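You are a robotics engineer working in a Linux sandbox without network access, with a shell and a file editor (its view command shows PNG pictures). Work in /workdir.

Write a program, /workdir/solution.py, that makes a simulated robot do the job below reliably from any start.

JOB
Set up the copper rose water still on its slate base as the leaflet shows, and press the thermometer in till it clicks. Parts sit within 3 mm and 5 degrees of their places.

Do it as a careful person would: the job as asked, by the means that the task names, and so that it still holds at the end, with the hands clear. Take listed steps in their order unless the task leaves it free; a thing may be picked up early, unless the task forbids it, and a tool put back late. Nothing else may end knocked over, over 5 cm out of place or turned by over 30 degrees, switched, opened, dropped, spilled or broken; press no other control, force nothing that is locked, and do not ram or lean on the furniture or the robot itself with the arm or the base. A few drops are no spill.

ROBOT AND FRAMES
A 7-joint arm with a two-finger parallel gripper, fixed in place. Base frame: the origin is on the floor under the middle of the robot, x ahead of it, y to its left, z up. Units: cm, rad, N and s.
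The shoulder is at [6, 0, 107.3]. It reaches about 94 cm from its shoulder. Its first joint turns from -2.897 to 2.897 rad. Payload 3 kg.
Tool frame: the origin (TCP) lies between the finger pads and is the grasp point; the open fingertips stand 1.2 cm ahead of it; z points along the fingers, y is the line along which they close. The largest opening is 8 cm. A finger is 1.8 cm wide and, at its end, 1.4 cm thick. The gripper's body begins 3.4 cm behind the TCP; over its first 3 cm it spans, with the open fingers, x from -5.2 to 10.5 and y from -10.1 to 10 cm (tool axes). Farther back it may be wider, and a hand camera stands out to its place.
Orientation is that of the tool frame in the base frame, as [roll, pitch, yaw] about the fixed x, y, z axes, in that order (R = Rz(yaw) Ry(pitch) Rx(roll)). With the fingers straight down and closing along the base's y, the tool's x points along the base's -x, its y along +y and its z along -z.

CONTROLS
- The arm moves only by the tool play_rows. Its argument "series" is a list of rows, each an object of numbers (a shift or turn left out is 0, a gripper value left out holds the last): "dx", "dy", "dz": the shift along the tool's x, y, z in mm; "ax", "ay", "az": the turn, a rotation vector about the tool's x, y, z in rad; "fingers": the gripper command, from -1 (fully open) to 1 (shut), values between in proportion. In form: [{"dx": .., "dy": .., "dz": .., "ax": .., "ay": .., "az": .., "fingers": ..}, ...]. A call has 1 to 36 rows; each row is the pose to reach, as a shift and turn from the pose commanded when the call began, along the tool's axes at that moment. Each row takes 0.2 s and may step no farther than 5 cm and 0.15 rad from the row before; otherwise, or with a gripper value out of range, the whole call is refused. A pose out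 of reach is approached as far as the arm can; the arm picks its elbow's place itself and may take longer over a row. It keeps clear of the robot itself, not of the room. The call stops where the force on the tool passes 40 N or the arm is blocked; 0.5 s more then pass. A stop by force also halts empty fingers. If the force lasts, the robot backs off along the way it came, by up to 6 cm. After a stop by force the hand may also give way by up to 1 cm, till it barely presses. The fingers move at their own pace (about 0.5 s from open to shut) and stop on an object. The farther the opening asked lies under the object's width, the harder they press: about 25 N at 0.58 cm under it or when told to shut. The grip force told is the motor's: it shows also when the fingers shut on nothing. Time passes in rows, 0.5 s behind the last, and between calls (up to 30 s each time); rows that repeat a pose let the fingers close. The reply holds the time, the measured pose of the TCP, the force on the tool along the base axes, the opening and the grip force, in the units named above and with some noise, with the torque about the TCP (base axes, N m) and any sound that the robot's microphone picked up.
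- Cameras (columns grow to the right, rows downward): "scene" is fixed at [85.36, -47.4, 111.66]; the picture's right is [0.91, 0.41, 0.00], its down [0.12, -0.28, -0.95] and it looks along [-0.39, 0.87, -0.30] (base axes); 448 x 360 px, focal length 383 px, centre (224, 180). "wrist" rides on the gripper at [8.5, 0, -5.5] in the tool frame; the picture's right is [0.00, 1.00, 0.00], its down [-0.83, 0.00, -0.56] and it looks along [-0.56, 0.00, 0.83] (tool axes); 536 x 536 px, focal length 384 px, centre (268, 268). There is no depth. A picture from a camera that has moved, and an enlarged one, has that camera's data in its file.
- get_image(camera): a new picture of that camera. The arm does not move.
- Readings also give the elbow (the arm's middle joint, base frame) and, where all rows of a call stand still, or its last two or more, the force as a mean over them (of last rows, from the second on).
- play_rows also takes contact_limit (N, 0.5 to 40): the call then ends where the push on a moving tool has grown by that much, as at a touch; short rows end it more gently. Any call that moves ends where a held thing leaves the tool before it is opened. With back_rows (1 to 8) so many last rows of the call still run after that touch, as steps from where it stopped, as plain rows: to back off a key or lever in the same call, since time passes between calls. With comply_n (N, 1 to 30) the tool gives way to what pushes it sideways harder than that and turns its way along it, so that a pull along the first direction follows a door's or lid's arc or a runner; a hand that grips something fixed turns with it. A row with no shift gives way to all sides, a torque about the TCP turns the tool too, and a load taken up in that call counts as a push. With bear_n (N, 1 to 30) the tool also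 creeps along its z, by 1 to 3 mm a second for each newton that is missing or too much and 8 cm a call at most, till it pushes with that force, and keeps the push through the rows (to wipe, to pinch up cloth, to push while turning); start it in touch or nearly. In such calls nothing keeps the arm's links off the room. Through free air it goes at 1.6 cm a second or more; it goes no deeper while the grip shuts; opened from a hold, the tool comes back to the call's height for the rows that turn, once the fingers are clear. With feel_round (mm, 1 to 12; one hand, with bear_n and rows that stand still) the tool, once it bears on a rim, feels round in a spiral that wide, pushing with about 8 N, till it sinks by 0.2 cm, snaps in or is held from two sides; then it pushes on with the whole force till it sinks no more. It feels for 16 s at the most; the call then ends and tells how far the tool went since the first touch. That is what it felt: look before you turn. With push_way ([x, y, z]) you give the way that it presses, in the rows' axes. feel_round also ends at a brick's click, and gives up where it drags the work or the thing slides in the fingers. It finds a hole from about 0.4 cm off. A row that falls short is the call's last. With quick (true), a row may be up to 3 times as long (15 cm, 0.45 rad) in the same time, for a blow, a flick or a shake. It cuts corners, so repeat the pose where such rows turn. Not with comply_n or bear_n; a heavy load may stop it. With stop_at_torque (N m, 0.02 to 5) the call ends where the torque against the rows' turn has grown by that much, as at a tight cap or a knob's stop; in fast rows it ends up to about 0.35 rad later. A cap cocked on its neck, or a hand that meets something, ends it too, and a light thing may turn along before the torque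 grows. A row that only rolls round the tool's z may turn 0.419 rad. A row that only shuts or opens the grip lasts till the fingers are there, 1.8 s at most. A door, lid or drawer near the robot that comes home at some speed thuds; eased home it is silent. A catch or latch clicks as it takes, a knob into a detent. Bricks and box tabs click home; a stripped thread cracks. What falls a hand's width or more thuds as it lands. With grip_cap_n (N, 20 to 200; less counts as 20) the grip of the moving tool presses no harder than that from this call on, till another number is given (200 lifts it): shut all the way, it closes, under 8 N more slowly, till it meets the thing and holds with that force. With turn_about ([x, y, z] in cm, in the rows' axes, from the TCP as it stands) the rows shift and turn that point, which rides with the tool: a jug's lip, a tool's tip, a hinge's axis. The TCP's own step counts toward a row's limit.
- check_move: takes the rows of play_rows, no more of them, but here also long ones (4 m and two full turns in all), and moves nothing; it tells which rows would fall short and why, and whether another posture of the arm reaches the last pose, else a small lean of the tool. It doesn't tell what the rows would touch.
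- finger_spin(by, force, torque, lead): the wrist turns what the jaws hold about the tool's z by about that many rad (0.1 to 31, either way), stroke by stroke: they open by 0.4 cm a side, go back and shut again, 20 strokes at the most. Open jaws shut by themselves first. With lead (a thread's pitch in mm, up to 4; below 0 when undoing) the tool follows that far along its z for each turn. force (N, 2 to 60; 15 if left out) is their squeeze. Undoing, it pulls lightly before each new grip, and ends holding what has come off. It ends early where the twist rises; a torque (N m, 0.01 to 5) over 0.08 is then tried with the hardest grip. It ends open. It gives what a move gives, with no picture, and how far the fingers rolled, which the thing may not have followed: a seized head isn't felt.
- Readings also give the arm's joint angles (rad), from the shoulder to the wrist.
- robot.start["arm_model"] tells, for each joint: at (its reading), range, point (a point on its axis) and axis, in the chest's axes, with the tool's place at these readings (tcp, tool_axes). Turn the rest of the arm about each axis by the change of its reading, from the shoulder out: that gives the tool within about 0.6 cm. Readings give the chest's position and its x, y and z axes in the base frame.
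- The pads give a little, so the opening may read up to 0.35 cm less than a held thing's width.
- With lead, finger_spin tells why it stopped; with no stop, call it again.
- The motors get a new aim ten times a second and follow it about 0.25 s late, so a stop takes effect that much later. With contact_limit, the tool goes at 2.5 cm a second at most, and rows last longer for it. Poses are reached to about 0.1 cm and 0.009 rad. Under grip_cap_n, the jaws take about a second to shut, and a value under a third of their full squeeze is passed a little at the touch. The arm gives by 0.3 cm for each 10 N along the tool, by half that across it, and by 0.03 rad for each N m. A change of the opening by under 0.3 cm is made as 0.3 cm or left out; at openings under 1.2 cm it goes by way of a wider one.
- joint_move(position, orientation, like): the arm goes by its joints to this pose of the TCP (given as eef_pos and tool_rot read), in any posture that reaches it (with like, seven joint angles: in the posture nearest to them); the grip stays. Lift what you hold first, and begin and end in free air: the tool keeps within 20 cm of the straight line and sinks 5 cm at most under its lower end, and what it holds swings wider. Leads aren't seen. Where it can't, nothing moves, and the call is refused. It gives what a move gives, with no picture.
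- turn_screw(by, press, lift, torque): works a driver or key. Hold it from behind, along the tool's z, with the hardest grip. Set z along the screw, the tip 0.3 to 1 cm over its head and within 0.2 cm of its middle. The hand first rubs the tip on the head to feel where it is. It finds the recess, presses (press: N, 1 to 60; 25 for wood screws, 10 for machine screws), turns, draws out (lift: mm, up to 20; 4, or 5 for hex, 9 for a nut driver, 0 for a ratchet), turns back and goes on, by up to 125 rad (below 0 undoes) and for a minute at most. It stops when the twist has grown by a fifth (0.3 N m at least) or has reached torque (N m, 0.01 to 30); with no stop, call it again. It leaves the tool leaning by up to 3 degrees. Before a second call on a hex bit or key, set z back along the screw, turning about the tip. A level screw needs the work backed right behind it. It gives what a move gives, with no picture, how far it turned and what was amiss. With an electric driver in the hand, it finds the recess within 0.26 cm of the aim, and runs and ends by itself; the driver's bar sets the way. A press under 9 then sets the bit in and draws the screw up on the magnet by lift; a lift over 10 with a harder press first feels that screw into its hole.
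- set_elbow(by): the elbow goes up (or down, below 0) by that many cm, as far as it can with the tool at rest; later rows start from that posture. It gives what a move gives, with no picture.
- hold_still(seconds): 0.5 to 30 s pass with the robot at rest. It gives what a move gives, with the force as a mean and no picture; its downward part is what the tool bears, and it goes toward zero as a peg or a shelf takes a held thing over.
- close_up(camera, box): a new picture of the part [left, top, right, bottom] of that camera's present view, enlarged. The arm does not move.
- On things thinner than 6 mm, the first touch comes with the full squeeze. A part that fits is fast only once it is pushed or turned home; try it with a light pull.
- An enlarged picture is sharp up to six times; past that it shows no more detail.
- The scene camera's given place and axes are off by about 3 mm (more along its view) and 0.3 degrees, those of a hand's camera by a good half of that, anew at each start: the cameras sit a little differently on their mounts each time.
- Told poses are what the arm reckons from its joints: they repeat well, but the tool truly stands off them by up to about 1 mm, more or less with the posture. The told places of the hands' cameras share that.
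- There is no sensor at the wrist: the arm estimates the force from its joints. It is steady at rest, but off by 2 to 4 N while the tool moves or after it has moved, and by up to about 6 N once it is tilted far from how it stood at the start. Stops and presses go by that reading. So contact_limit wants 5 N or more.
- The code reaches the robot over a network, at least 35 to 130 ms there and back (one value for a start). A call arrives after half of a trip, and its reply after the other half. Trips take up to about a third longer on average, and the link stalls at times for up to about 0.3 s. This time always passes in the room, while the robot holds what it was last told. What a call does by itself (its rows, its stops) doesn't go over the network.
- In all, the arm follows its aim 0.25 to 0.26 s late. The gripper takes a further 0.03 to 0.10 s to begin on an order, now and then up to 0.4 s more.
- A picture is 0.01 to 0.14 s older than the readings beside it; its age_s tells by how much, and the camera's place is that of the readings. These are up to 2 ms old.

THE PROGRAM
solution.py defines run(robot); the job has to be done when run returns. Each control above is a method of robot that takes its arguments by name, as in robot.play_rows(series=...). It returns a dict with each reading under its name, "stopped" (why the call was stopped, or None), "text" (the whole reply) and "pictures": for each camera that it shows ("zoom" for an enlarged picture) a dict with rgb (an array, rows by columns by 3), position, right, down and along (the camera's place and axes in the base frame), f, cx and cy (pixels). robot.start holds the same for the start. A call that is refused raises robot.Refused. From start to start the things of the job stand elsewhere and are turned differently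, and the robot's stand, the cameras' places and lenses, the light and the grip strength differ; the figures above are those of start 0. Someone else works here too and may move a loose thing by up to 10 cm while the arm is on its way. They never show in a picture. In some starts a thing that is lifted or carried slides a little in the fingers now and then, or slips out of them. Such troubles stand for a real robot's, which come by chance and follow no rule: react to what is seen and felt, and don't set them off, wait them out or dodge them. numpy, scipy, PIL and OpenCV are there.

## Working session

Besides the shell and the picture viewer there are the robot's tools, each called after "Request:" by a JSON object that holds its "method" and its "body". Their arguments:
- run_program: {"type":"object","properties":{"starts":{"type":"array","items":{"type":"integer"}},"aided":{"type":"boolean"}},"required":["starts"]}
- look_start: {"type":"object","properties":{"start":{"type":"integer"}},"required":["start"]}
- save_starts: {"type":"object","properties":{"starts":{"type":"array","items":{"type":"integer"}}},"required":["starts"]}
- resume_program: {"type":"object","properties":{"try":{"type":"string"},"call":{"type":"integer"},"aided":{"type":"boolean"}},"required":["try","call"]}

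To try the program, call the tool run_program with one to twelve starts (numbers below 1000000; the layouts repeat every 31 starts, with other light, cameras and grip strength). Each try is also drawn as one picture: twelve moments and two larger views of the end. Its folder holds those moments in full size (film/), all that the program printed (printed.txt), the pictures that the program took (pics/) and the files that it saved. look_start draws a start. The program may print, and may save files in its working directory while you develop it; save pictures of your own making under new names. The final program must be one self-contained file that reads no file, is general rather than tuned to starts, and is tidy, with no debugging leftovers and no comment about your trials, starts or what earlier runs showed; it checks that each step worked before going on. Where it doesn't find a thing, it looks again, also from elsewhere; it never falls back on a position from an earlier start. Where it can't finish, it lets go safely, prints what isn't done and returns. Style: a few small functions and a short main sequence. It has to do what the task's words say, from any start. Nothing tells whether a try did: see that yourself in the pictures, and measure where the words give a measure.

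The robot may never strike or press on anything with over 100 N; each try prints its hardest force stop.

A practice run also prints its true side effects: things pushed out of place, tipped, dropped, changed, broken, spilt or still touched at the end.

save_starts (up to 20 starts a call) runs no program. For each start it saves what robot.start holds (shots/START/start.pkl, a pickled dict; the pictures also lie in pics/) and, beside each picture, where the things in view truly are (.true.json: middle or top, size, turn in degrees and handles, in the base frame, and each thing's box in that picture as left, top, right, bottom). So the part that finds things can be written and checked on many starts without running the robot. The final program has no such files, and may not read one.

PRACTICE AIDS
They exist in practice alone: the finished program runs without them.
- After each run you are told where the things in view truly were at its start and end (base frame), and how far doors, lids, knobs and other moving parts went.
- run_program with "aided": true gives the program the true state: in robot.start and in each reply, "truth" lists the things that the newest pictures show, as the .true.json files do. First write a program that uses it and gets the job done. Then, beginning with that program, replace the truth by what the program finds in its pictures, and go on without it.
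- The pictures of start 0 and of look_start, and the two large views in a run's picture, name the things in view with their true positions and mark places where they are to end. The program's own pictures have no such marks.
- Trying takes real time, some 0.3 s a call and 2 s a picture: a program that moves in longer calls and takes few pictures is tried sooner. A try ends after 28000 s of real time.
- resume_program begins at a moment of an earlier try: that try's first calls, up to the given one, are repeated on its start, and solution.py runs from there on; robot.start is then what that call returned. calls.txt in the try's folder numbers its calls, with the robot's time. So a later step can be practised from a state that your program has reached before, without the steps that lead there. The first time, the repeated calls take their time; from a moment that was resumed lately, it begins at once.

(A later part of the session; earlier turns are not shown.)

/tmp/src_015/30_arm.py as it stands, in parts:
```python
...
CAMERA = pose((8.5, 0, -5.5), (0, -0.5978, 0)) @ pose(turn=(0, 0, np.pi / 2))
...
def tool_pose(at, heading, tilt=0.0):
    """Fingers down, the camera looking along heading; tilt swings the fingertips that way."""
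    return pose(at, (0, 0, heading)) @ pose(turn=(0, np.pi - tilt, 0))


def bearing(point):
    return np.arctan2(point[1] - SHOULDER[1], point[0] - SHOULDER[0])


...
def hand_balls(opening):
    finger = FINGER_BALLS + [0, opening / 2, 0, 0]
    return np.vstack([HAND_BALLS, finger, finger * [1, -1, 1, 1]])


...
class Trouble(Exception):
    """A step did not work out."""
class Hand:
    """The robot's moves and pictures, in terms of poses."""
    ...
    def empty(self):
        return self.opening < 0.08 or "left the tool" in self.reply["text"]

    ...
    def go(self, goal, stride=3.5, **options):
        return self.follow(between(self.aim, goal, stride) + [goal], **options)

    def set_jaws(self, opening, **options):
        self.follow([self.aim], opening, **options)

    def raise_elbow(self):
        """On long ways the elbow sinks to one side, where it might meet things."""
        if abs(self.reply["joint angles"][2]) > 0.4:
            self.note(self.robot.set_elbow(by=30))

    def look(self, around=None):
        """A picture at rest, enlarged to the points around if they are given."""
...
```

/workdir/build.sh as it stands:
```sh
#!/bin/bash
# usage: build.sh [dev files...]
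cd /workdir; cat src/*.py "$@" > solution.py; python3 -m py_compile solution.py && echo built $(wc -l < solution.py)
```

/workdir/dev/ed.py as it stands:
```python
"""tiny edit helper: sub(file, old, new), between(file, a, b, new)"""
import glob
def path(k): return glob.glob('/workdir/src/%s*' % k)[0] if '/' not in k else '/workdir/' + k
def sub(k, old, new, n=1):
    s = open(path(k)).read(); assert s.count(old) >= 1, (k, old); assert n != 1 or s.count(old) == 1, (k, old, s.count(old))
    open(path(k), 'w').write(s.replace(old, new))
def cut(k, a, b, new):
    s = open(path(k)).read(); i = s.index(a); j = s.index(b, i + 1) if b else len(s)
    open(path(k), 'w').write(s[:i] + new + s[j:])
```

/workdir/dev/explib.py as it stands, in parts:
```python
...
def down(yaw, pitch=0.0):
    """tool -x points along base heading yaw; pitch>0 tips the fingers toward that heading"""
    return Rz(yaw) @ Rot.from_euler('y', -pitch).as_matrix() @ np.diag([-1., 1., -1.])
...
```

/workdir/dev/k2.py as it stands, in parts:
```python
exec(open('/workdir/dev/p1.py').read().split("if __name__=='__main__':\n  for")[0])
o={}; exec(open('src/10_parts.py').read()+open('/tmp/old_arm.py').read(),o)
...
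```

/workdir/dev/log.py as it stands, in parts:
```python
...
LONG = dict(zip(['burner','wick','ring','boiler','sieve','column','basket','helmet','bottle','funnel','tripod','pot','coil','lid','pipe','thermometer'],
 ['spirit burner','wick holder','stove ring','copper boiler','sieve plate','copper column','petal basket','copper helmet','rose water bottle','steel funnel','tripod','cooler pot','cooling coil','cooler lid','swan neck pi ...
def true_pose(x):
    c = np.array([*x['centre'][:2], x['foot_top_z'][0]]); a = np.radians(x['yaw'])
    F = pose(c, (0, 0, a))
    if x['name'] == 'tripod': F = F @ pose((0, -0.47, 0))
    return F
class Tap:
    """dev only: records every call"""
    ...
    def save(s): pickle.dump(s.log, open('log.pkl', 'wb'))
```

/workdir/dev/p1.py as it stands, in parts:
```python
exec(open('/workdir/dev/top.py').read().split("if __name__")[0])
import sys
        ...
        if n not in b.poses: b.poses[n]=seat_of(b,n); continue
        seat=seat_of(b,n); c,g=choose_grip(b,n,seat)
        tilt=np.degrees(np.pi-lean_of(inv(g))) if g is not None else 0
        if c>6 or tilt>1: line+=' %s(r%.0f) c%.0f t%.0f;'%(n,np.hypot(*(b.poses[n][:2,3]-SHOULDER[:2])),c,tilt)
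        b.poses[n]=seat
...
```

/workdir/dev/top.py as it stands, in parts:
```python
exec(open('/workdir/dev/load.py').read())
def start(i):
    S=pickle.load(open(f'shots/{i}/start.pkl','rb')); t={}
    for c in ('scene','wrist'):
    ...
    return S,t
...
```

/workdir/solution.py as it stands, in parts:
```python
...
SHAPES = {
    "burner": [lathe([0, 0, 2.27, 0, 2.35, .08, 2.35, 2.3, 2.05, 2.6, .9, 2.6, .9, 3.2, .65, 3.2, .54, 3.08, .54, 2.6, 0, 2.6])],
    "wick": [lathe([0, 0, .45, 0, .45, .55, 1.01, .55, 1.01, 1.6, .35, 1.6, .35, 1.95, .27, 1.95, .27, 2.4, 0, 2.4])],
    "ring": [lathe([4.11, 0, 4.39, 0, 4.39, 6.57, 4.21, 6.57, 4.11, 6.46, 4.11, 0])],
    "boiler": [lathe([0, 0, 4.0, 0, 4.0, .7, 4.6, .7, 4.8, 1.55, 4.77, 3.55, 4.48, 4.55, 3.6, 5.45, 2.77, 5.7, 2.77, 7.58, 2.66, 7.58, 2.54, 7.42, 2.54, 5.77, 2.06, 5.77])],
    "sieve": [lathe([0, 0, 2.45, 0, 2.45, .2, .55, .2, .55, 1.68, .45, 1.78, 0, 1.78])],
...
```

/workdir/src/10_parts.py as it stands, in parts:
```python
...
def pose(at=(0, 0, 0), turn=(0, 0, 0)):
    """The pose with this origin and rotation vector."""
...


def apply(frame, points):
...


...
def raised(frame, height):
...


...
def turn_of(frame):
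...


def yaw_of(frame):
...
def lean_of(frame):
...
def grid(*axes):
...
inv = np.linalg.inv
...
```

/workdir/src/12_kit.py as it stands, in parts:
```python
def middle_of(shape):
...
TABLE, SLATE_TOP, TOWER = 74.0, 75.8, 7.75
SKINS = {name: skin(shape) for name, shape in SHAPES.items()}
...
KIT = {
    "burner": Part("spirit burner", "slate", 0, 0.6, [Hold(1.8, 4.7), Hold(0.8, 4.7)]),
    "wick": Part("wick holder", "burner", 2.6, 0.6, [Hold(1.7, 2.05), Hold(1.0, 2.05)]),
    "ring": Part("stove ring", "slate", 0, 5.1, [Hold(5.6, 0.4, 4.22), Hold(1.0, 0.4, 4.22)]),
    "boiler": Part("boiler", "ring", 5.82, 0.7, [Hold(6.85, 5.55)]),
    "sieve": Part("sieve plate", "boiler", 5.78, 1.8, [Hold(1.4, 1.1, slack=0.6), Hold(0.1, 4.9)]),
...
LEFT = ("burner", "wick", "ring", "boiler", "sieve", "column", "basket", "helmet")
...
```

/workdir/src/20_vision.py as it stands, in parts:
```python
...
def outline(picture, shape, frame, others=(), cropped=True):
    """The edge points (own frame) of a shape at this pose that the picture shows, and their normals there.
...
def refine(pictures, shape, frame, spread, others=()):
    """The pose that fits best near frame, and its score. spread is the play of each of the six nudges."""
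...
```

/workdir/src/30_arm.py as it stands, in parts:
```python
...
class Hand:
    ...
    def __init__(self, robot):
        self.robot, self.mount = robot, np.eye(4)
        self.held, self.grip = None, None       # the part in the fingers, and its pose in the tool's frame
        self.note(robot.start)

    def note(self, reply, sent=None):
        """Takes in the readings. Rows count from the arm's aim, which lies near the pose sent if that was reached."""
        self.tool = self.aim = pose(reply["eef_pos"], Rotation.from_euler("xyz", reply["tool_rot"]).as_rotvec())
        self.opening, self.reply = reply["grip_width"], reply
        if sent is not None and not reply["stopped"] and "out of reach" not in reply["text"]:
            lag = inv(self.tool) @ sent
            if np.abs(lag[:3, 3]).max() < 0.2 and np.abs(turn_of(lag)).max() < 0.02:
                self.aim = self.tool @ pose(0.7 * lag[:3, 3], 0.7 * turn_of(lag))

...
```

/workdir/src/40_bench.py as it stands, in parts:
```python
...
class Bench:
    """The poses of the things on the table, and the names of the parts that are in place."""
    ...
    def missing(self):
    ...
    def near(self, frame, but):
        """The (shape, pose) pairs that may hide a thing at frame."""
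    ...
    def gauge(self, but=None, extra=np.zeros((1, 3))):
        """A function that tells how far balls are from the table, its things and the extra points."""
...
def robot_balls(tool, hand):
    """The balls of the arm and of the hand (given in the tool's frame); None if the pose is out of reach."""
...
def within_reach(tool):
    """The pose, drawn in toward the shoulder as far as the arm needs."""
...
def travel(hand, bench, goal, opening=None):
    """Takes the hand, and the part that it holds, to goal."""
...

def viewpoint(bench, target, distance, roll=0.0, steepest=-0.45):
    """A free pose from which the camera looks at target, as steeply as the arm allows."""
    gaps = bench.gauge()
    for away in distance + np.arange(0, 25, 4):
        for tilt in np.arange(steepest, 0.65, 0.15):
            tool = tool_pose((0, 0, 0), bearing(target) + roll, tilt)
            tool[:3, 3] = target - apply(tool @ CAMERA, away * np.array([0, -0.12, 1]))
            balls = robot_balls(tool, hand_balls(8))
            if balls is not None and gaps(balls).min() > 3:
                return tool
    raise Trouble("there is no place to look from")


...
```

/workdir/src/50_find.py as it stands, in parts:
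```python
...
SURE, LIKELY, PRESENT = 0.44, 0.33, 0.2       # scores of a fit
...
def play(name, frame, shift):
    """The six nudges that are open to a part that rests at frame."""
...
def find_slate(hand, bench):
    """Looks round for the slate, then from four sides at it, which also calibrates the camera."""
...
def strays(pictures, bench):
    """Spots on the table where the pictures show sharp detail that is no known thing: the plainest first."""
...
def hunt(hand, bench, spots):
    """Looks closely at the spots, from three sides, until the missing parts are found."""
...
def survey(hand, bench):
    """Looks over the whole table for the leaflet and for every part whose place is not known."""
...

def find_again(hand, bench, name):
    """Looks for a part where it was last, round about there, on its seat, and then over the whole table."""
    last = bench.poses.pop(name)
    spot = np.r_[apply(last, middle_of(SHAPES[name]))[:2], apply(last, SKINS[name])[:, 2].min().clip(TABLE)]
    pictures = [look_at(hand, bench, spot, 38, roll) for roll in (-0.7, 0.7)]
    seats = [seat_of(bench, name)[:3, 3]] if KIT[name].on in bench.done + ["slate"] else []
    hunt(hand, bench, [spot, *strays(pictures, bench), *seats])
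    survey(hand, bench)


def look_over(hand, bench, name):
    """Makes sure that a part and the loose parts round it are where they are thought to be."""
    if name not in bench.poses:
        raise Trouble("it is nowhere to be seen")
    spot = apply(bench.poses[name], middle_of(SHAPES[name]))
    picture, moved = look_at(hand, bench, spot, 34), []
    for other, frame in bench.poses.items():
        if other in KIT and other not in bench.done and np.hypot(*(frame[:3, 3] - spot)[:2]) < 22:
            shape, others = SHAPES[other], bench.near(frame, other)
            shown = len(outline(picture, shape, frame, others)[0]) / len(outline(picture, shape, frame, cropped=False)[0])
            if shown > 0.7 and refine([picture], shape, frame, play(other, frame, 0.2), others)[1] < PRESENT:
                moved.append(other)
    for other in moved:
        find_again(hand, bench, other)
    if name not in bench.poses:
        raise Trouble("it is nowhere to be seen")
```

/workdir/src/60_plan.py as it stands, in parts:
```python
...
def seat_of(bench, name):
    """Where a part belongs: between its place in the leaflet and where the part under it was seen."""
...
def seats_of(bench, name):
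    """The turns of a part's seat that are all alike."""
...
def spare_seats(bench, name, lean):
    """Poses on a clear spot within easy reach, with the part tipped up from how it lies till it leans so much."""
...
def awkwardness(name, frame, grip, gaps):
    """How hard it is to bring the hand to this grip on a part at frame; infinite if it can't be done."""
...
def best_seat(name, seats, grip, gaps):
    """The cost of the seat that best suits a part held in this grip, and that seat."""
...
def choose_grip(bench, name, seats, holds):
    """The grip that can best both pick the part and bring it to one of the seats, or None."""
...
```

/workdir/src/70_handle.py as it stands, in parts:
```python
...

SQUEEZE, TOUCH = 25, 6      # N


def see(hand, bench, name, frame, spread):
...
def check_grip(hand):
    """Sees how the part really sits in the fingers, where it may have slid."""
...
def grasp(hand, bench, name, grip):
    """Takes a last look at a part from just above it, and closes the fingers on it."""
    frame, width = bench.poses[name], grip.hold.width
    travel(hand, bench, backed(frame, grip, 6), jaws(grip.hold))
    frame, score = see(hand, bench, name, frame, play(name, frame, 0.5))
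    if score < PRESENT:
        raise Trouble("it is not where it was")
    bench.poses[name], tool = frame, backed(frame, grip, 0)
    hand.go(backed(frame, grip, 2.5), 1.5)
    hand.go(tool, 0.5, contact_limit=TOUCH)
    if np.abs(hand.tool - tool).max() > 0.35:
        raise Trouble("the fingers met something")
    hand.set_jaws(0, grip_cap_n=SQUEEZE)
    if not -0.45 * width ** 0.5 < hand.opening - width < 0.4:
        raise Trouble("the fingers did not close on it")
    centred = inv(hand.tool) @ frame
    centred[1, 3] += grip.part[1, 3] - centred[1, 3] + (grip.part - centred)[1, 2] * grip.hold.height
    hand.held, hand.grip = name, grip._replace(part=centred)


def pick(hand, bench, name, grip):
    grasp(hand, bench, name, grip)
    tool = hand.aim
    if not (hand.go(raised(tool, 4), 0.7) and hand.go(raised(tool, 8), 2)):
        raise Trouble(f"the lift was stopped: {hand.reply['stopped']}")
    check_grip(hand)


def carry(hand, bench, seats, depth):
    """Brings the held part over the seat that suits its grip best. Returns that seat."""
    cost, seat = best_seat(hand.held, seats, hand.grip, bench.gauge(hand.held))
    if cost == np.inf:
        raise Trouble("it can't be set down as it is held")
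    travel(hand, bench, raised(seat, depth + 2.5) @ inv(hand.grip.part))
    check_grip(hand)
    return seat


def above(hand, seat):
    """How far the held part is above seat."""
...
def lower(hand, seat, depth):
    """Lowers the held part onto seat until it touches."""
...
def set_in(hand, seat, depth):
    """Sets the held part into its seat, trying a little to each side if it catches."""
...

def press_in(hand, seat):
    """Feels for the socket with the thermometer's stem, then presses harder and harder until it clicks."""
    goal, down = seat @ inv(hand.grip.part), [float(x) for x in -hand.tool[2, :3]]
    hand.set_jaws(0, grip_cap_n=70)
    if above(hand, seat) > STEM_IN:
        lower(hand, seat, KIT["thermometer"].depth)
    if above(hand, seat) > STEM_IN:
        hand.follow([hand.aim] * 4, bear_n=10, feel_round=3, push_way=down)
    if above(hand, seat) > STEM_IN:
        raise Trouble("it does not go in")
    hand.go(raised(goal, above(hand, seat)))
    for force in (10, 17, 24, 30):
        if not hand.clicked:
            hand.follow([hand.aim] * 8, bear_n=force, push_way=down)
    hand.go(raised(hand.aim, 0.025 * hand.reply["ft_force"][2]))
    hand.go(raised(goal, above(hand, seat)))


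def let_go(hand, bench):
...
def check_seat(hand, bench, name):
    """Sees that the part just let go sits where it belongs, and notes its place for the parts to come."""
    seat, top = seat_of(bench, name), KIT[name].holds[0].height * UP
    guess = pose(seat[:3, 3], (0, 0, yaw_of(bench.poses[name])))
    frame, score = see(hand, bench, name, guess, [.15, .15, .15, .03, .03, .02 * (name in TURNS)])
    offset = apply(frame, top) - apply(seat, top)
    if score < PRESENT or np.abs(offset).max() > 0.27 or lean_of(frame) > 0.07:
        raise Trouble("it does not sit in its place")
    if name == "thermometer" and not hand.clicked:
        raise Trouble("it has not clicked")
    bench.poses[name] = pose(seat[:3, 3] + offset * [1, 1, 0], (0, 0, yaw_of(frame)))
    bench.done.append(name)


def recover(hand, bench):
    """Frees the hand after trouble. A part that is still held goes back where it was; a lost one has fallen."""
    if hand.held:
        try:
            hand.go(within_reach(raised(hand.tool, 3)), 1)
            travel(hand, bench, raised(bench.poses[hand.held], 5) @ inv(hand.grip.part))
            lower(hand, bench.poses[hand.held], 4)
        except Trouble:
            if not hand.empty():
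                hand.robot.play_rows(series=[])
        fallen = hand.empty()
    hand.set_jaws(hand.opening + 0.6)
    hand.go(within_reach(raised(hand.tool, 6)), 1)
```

```bash
cd /workdir && python3 - <<'EOF'
import sys; sys.path.insert(0, '/workdir/dev')
from ed import *
sub('70', "    centred[1, 3] += grip.part[1, 3] - centred[1, 3] + (grip.part - centred)[1, 2] * grip.hold.height\n", "    centred[1, 3] = grip.part[1, 3]\n")
sub('70', "SQUEEZE, TOUCH = 25, 6      # N\n", "SQUEEZE, TOUCH = 25, 6      # N\nSTEM_IN = 0.74              # no higher than this above its seat, the thermometer's stem is in the socket\n")
cut('70', 'def pick', 'def carry', '''def lift(hand):
    tool = hand.aim
    if not (hand.go(raised(tool, 4), 0.7) and hand.go(raised(tool, 8), 2)):
        raise Trouble(f"the lift was stopped: {hand.reply['stopped']}")
    check_grip(hand)


''')
sub('70', '''def press_in(hand, seat):
    """Feels for the socket with the thermometer's stem, then presses harder and harder until it clicks."""
''', '''def press_in(hand, bench):
    """Feels for the socket with the thermometer's stem, then presses harder and harder until it clicks."""
    seat = pose(seat_of(bench, hand.held)[:3, 3], (0, 0, yaw_of(hand.tool @ hand.grip.part)))
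''')
sub('70', 'lower(hand, seat, KIT["thermometer"].depth)', 'lower(hand, seat, KIT[hand.held].depth)')
sub('70', "        if not hand.clicked:\n", "        if hand.held not in hand.clicked:\n")
sub('70', 'if name == "thermometer" and not hand.clicked:', 'if name == "thermometer" and name not in hand.clicked:')
cut('70', 'def recover', None, '''def put_back(hand, bench):
    """Lowers the held part to where it was picked, or failing that straight down."""
    try:
        hand.go(within_reach(raised(hand.tool, 3)), 1)
        travel(hand, bench, raised(bench.poses[hand.held], 5) @ inv(hand.grip.part))
        lower(hand, bench.poses[hand.held], 4)
    except Trouble:
        if not hand.empty():
            hand.go(raised(hand.tool, TABLE - hand.tool[2, 3]), 1, contact_limit=TOUCH)


def free_hand(hand, bench):
    """Leaves the hand empty and in free air, whatever has gone wrong."""
    if hand.held and not hand.empty():
        put_back(hand, bench)
    if hand.held:
        let_go(hand, bench)
    else:
        hand.set_jaws(hand.opening + 0.6)
        hand.go(within_reach(raised(hand.tool, 6)), 1)


# ---------------------------------------------------------------------------------------- the job


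def set_aside(hand, bench, name):
    """Moves a part that no grip can bring to its seat to a clear spot: upright if it can, else on its side."""
    points = SKINS[name]
    tipping = np.arctan2(np.linalg.norm(points[points[:, 2] < 0.1, :2].ptp(0)) / 3, points[:, 2].mean())
    for lean in (0, *np.arange(0.35, tipping - 0.2, 0.35), np.pi / 2):
        seats = spare_seats(bench, name, lean)
        if grip := choose_grip(bench, name, seats, KIT[name].holds):
            grasp(hand, bench, name, grip)
            lift(hand)
            lower(hand, raised(carry(hand, bench, seats, 1), -0.2), 1)
            let_go(hand, bench)
            return find_again(hand, bench, name)
    raise Trouble("there is no way to grip it")


def fit_part(hand, bench, name):
    """Takes one part to its seat."""
    look_over(hand, bench, name)
    part, seats = KIT[name], seats_of(bench, name)
    grip = choose_grip(bench, name, seats, part.holds[:1])
    if grip is None:
        return set_aside(hand, bench, name)
    grasp(hand, bench, name, grip)
    if name != "thermometer":
        lift(hand)
        set_in(hand, carry(hand, bench, seats, part.depth), part.depth)
    else:
        if np.linalg.norm((bench.poses[name] - seats[0])[:3, 3]) > 1:     # once in the socket, it would lift the pipe
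            lift(hand)
            carry(hand, bench, seats, part.depth)
        press_in(hand, bench)
    let_go(hand, bench)
    check_seat(hand, bench, name)


def assemble(hand, bench, tries=7):
    """Fits the parts in the leaflet's order. After trouble it finds the part anew and starts over with it."""
    tried = []
    while name := next((name for name in KIT if name not in bench.done), None):
        if tried.count(name) == tries:
            raise Trouble(f"the {KIT[name].title} could not be fitted")
        tried.append(name)
        try:
            fit_part(hand, bench, name)
        except Trouble as trouble:
            print(f"{KIT[name].title}: {trouble}")
            free_hand(hand, bench)
            find_again(hand, bench, name)
            review(hand, bench)


def run(robot):
    hand, bench = Hand(robot), Bench()
    try:
        find_slate(hand, bench)
        survey(hand, bench)
        assemble(hand, bench)
    except (Trouble, robot.Refused) as trouble:
        print(f"Stopped: {trouble}. Not fitted:", ", ".join(KIT[name].title for name in KIT if name not in bench.done))
        free_hand(hand, bench)
    hand.go(within_reach(raised(hand.tool, 8)), opening=8)
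''')
sub('70', "np.linalg.norm(points[points[:, 2] < 0.1, :2].ptp(0)) / 3", "np.ptp(points[points[:, 2] < 0.1, 1]) / 2")
cut('50', 'def find_again', None, '''def find_again(hand, bench, name):
    """Looks for a part below where it was last, round about there, on its seat, and then over the whole table."""
    if name in bench.poses:
        last = apply(bench.poses.pop(name), middle_of(SHAPES[name]))
        below = np.r_[last[:2], TABLE]
        spots = [below, *strays([look_at(hand, bench, below, 38, roll) for roll in (-0.7, 0.7)], bench)]
        if KIT[name].on in ("slate", *bench.done):
            spots.append(seat_of(bench, name)[:3, 3])
        hunt(hand, bench, sorted(spots, key=lambda spot: np.linalg.norm(spot - last)))
    survey(hand, bench)
    if name not in bench.poses:
        raise Trouble(f"the {KIT[name].title} is nowhere to be seen")


def gone(picture, bench, name):
    """Whether the picture shows a part's place without the part."""
    shape, frame = SHAPES[name], bench.poses[name]
    others = bench.near(frame, name)
    shown = len(outline(picture, shape, frame, others)[0]) / len(outline(picture, shape, frame, cropped=False)[0])
    return shown > 0.7 and refine([picture], shape, frame, play(name, frame, 0.2), others)[1] < PRESENT


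def look_over(hand, bench, name):
    """Makes sure that a part and the loose parts round it are where they are thought to be."""
    if name not in bench.poses:
        find_again(hand, bench, name)
    spot = apply(bench.poses[name], middle_of(SHAPES[name]))
    picture = look_at(hand, bench, spot, 34)
    loose = [other for other in KIT if other in bench.poses and other not in bench.done]
    for other in [other for other in loose if np.hypot(*(bench.poses[other][:3, 3] - spot)[:2]) < 22 and gone(picture, bench, other)]:
        find_again(hand, bench, other)


def review(hand, bench):
    """Takes the uppermost parts of the still off the list of those done, if they have been knocked away."""
    for left in (True, False):
        for name in [name for name in reversed(bench.done) if (name in LEFT) == left]:
            if not gone(look_at(hand, bench, apply(bench.poses[name], middle_of(SHAPES[name])), 30), bench, name):
                break
            bench.done.remove(name)


''')
sub('30', "        self.held, self.grip = None, None       # the part in the fingers, and its pose in the tool's frame\n",
          "        self.held, self.grip = None, None       # the part in the fingers, and how it is held\n        self.clicked = set()                    # the parts that were heard to click home\n")
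sub('30', '''        if sent is not None and not''', '''        if any(sound in reply.get("text", "").partition("heard:")[2] for sound in ("snap", "click")):
            self.clicked.add(self.held)
        if sent is not None and not''')
cut('40', 'def viewpoint', None, '''def viewpoint(bench, target, distance, roll, tilt):
    """A free pose from which the camera looks at target, as nearly with this roll and tilt as the arm allows."""
    gaps = bench.gauge()
    ways = grid(np.arange(0, 25, 4), np.arange(-0.75, 0.65, 0.15), [1, 0.6, 0.3, 0])
    for farther, leaning, share in ways[np.argsort(ways[:, 0] / 4 + np.abs(ways[:, 1] - tilt) - 4 * ways[:, 2])]:
        tool = tool_pose((0, 0, 0), bearing(target) + share * roll, leaning)
        tool[:3, 3] = target - apply(tool @ CAMERA, (distance + farther) * np.array([0, -0.12, 1]))
        balls = robot_balls(tool, hand_balls(8))
        if balls is not None and gaps(balls).min() > 3:
            return tool
    raise Trouble("there is no place to look from")


def look_at(hand, bench, target, distance=40, roll=0.0, tilt=-0.45):
    travel(hand, bench, viewpoint(bench, target, distance, roll, tilt), opening=8)
    hand.raise_elbow()
    return hand.look()

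''')
EOF
cat > dev/e7.py <<'EOF'
import traceback, sys
T0 = time.time(); NOTE = []; G = globals()
def say(*a): NOTE.append(' '.join(map(str, a)))
def wrap(f):
    old = G[f.__name__[2:]]; G[f.__name__[2:]] = lambda *a, **k: f(old, *a, **k)
def tr(hand, name):
    x = [x for x in hand.robot.truth or [] if x['name'] == LONG[name]]
    return x[0] if x else None
def centre(name, F):
    P = SKINS[name]; return apply(F, (P.min(0) + P.max(0)) / 2 * [0, 0, 1] + 0)
def err(hand, name, F):
    x = tr(hand, name)
    if x and name == 'tripod' and x['tilt'] < 5: x = dict(x, centre=true_pose(x)[:3, 3] + [0, 0, 6.15])
    return 'lean %.1f' % np.degrees(lean_of(F)) if x is None else 'e%s t%s/%.1f' % ((centre(name, F) - x['centre']).round(2), x['tilt'], np.degrees(lean_of(F)))
HAND = []
@wrap
def w_see(f, hand, bench, name, frame, spread):
    hand.robot.tag = 'see ' + name; F, s = f(hand, bench, name, frame, spread); hand.robot.log[-1].update(guess=frame, fit=F, poses=dict(bench.poses), done=list(bench.done), mount=hand.mount); hand.robot.tag = ''
    say(' see#%d %.2f d%s' % (len(hand.robot.log), s, (F - frame)[:3, 3].round(2)), err(hand, name, F)); return F, s
@wrap
def w_check_grip(f, hand):
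    hand.robot.tag = 'grip ' + hand.held; g = hand.grip.part
    try: f(hand)
    finally:
        hand.robot.log[-1].update(guess=hand.tool @ g, fit=hand.tool @ hand.grip.part, hold=tuple(hand.grip.hold), mount=hand.mount); hand.robot.tag = ''
        d = hand.grip.part @ inv(g)
        say(' grip#%d w%.2f d%s%s' % (len(hand.robot.log), hand.opening, d[:3, 3].round(2), turn_of(d).round(2)), err(hand, hand.held, hand.tool @ hand.grip.part))
@wrap
def w_lower(f, hand, seat, depth):
    f(hand, seat, depth); say(' lower#%d h%.2f' % (len(hand.robot.log), above(hand, seat)), 'touch' if hand.reply['stopped'] else '')
@wrap
def w_choose_grip(f, bench, name, seats, holds):
    t = time.time(); g = f(bench, name, seats, holds)
    say(' plan lean %.0f->%.0f' % (np.degrees(lean_of(bench.poses[name])), np.degrees(lean_of(seats[0]))), 'none' if g is None else 'tilt %.0f hold %.1f pick %.1f seat %.1f' % (180 - np.degrees(lean_of(g.part)), g.hold.height,
        awkwardness(name, bench.poses[name], g, bench.gauge(name)), best_seat(name, seats, g, bench.gauge(name))[0]), '%.0fs' % (time.time() - t)); return g
@wrap
def w_fit_part(f, hand, bench, name):
    HAND[:] = [hand]; say(name, '#%d' % len(hand.robot.log), 't%.0f/%.0f' % (hand.reply['clock'], time.time() - T0)); hand.robot.log[-1].update(poses=dict(bench.poses), done=list(bench.done), mount=hand.mount); f(hand, bench, name)
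@wrap
def w_free_hand(f, hand, bench):
    say(' TROUBLE#%d' % len(hand.robot.log), sys.exc_info()[1]); f(hand, bench)
@wrap
def w_survey(f, hand, bench):
    HAND[:] = [hand]; m = bench.missing()
    if m: say(' SURVEY#%d' % len(hand.robot.log), m if len(m) < 16 else '')
    f(hand, bench)
@wrap
def w_find_tumbled(f, pictures, bench, name, spot):
    t = time.time(); F, s = f(pictures, bench, name, spot); hand = HAND[0]
    hand.robot.log[-1].setdefault('hunts', []).append(dict(name=name, spot=spot, fit=F, score=s, poses=dict(bench.poses), mount=hand.mount))
    say(' HUNT#%d' % len(hand.robot.log), name, spot.round(1), '%.2f' % s, '' if F is None else err(hand, name, F), '%.0fs' % (time.time() - t)); return F, s
@wrap
def w_review(f, hand, bench):
    d = list(bench.done); f(hand, bench)
    if d != bench.done: say(' UNDONE', set(d) - set(bench.done))
@wrap
def w_press_in(f, hand, bench):
    n = len(hand.robot.log); seat = pose(seat_of(bench, hand.held)[:3, 3], (0, 0, yaw_of(hand.tool @ hand.grip.part))); goal = seat @ inv(hand.grip.part)
    try: f(hand, bench)
    finally: say(' press', *['%s%s F%.0f%s;' % ({k[0]: v for k, v in e['kw'].items() if k in ('bear_n', 'feel_round')} or '', (e['state']['eef_pos'] - goal[:3, 3]).round(2), e['state']['ft_force'][2], ' SNAP' * ('heard' in e['text'])) for e in hand.robot.log[n + 2:]])
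def traced(robot, body):
    robot = robot if isinstance(robot, Tap) else Tap(robot)
    try: body(robot)
    except BaseException: say(traceback.format_exc()); print(traceback.format_exc()[-600:])
    robot.save(); open('note.txt', 'w').write('\n'.join(NOTE) + '\n'); print('calls', len(robot.log), 'time %.0f' % (time.time() - T0))
_run = run
def run(robot): traced(robot, _run)
EOF
python3 - <<'EOF'
s = open('/workdir/dev/p1.py').read()
s = s.replace("""seat=seat_of(b,n); c,g=choose_grip(b,n,seat)
        tilt=np.degrees(np.pi-lean_of(inv(g))) if g is not None else 0""", """seat=seat_of(b,n); g=choose_grip(b,n,seats_of(b,n),KIT[n].holds[:1]); gaps=b.gauge(n)
        c=np.inf if g is None else awkwardness(n,b.poses[n],g,gaps)+best_seat(n,seats_of(b,n),g,gaps)[0]
        if g is None: line+=' ASIDE(%s)'%bool(choose_grip(b,n,spare_seats(b,n,0),KIT[n].holds))
        tilt=np.degrees(np.pi-lean_of(g.part)) if g is not None else 0""").replace("if c>6 or tilt>1", "if c>8 or tilt>25")
open('/workdir/dev/p1.py', 'w').write(s)
EOF
./build.sh dev/log.py dev/e7.py && (python3 dev/p1.py 0 > /tmp/p0.txt 2>&1 & python3 dev/p1.py 1 > /tmp/p1.txt 2>&1; wait; sort -n /tmp/p0.txt /tmp/p1.txt | cut -c1-200)
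```

```text
built 1251
0  8s
1  8s
2  8s
3  boiler(r87) c1 t30; column(r89) c2 t40; 7s
4  lid(r87) c2 t30; 9s
5  funnel(r55) c7 t50; 8s
6  8s
7  8s
8  8s
9  8s
10  8s
11  boiler(r87) c1 t30; 8s
12  7s
13  7s
14  7s
15  thermometer(r85) c2 t30; 9s
16  ASIDE(False) sieve(r24) cinf t0; 8s
17  7s
18  9s
19  7s
20  helmet(r88) c2 t30; 8s
21  boiler(r88) c1 t30; 8s
22  7s
23  8s
24  9s
25  basket(r88) c12 t50; 8s
26  ASIDE(False) coil(r40) cinf t0; 11s
27  8s
28  7s
29  ASIDE(False) funnel(r38) cinf t0; 11s
30  column(r89) c2 t40; 7s
```

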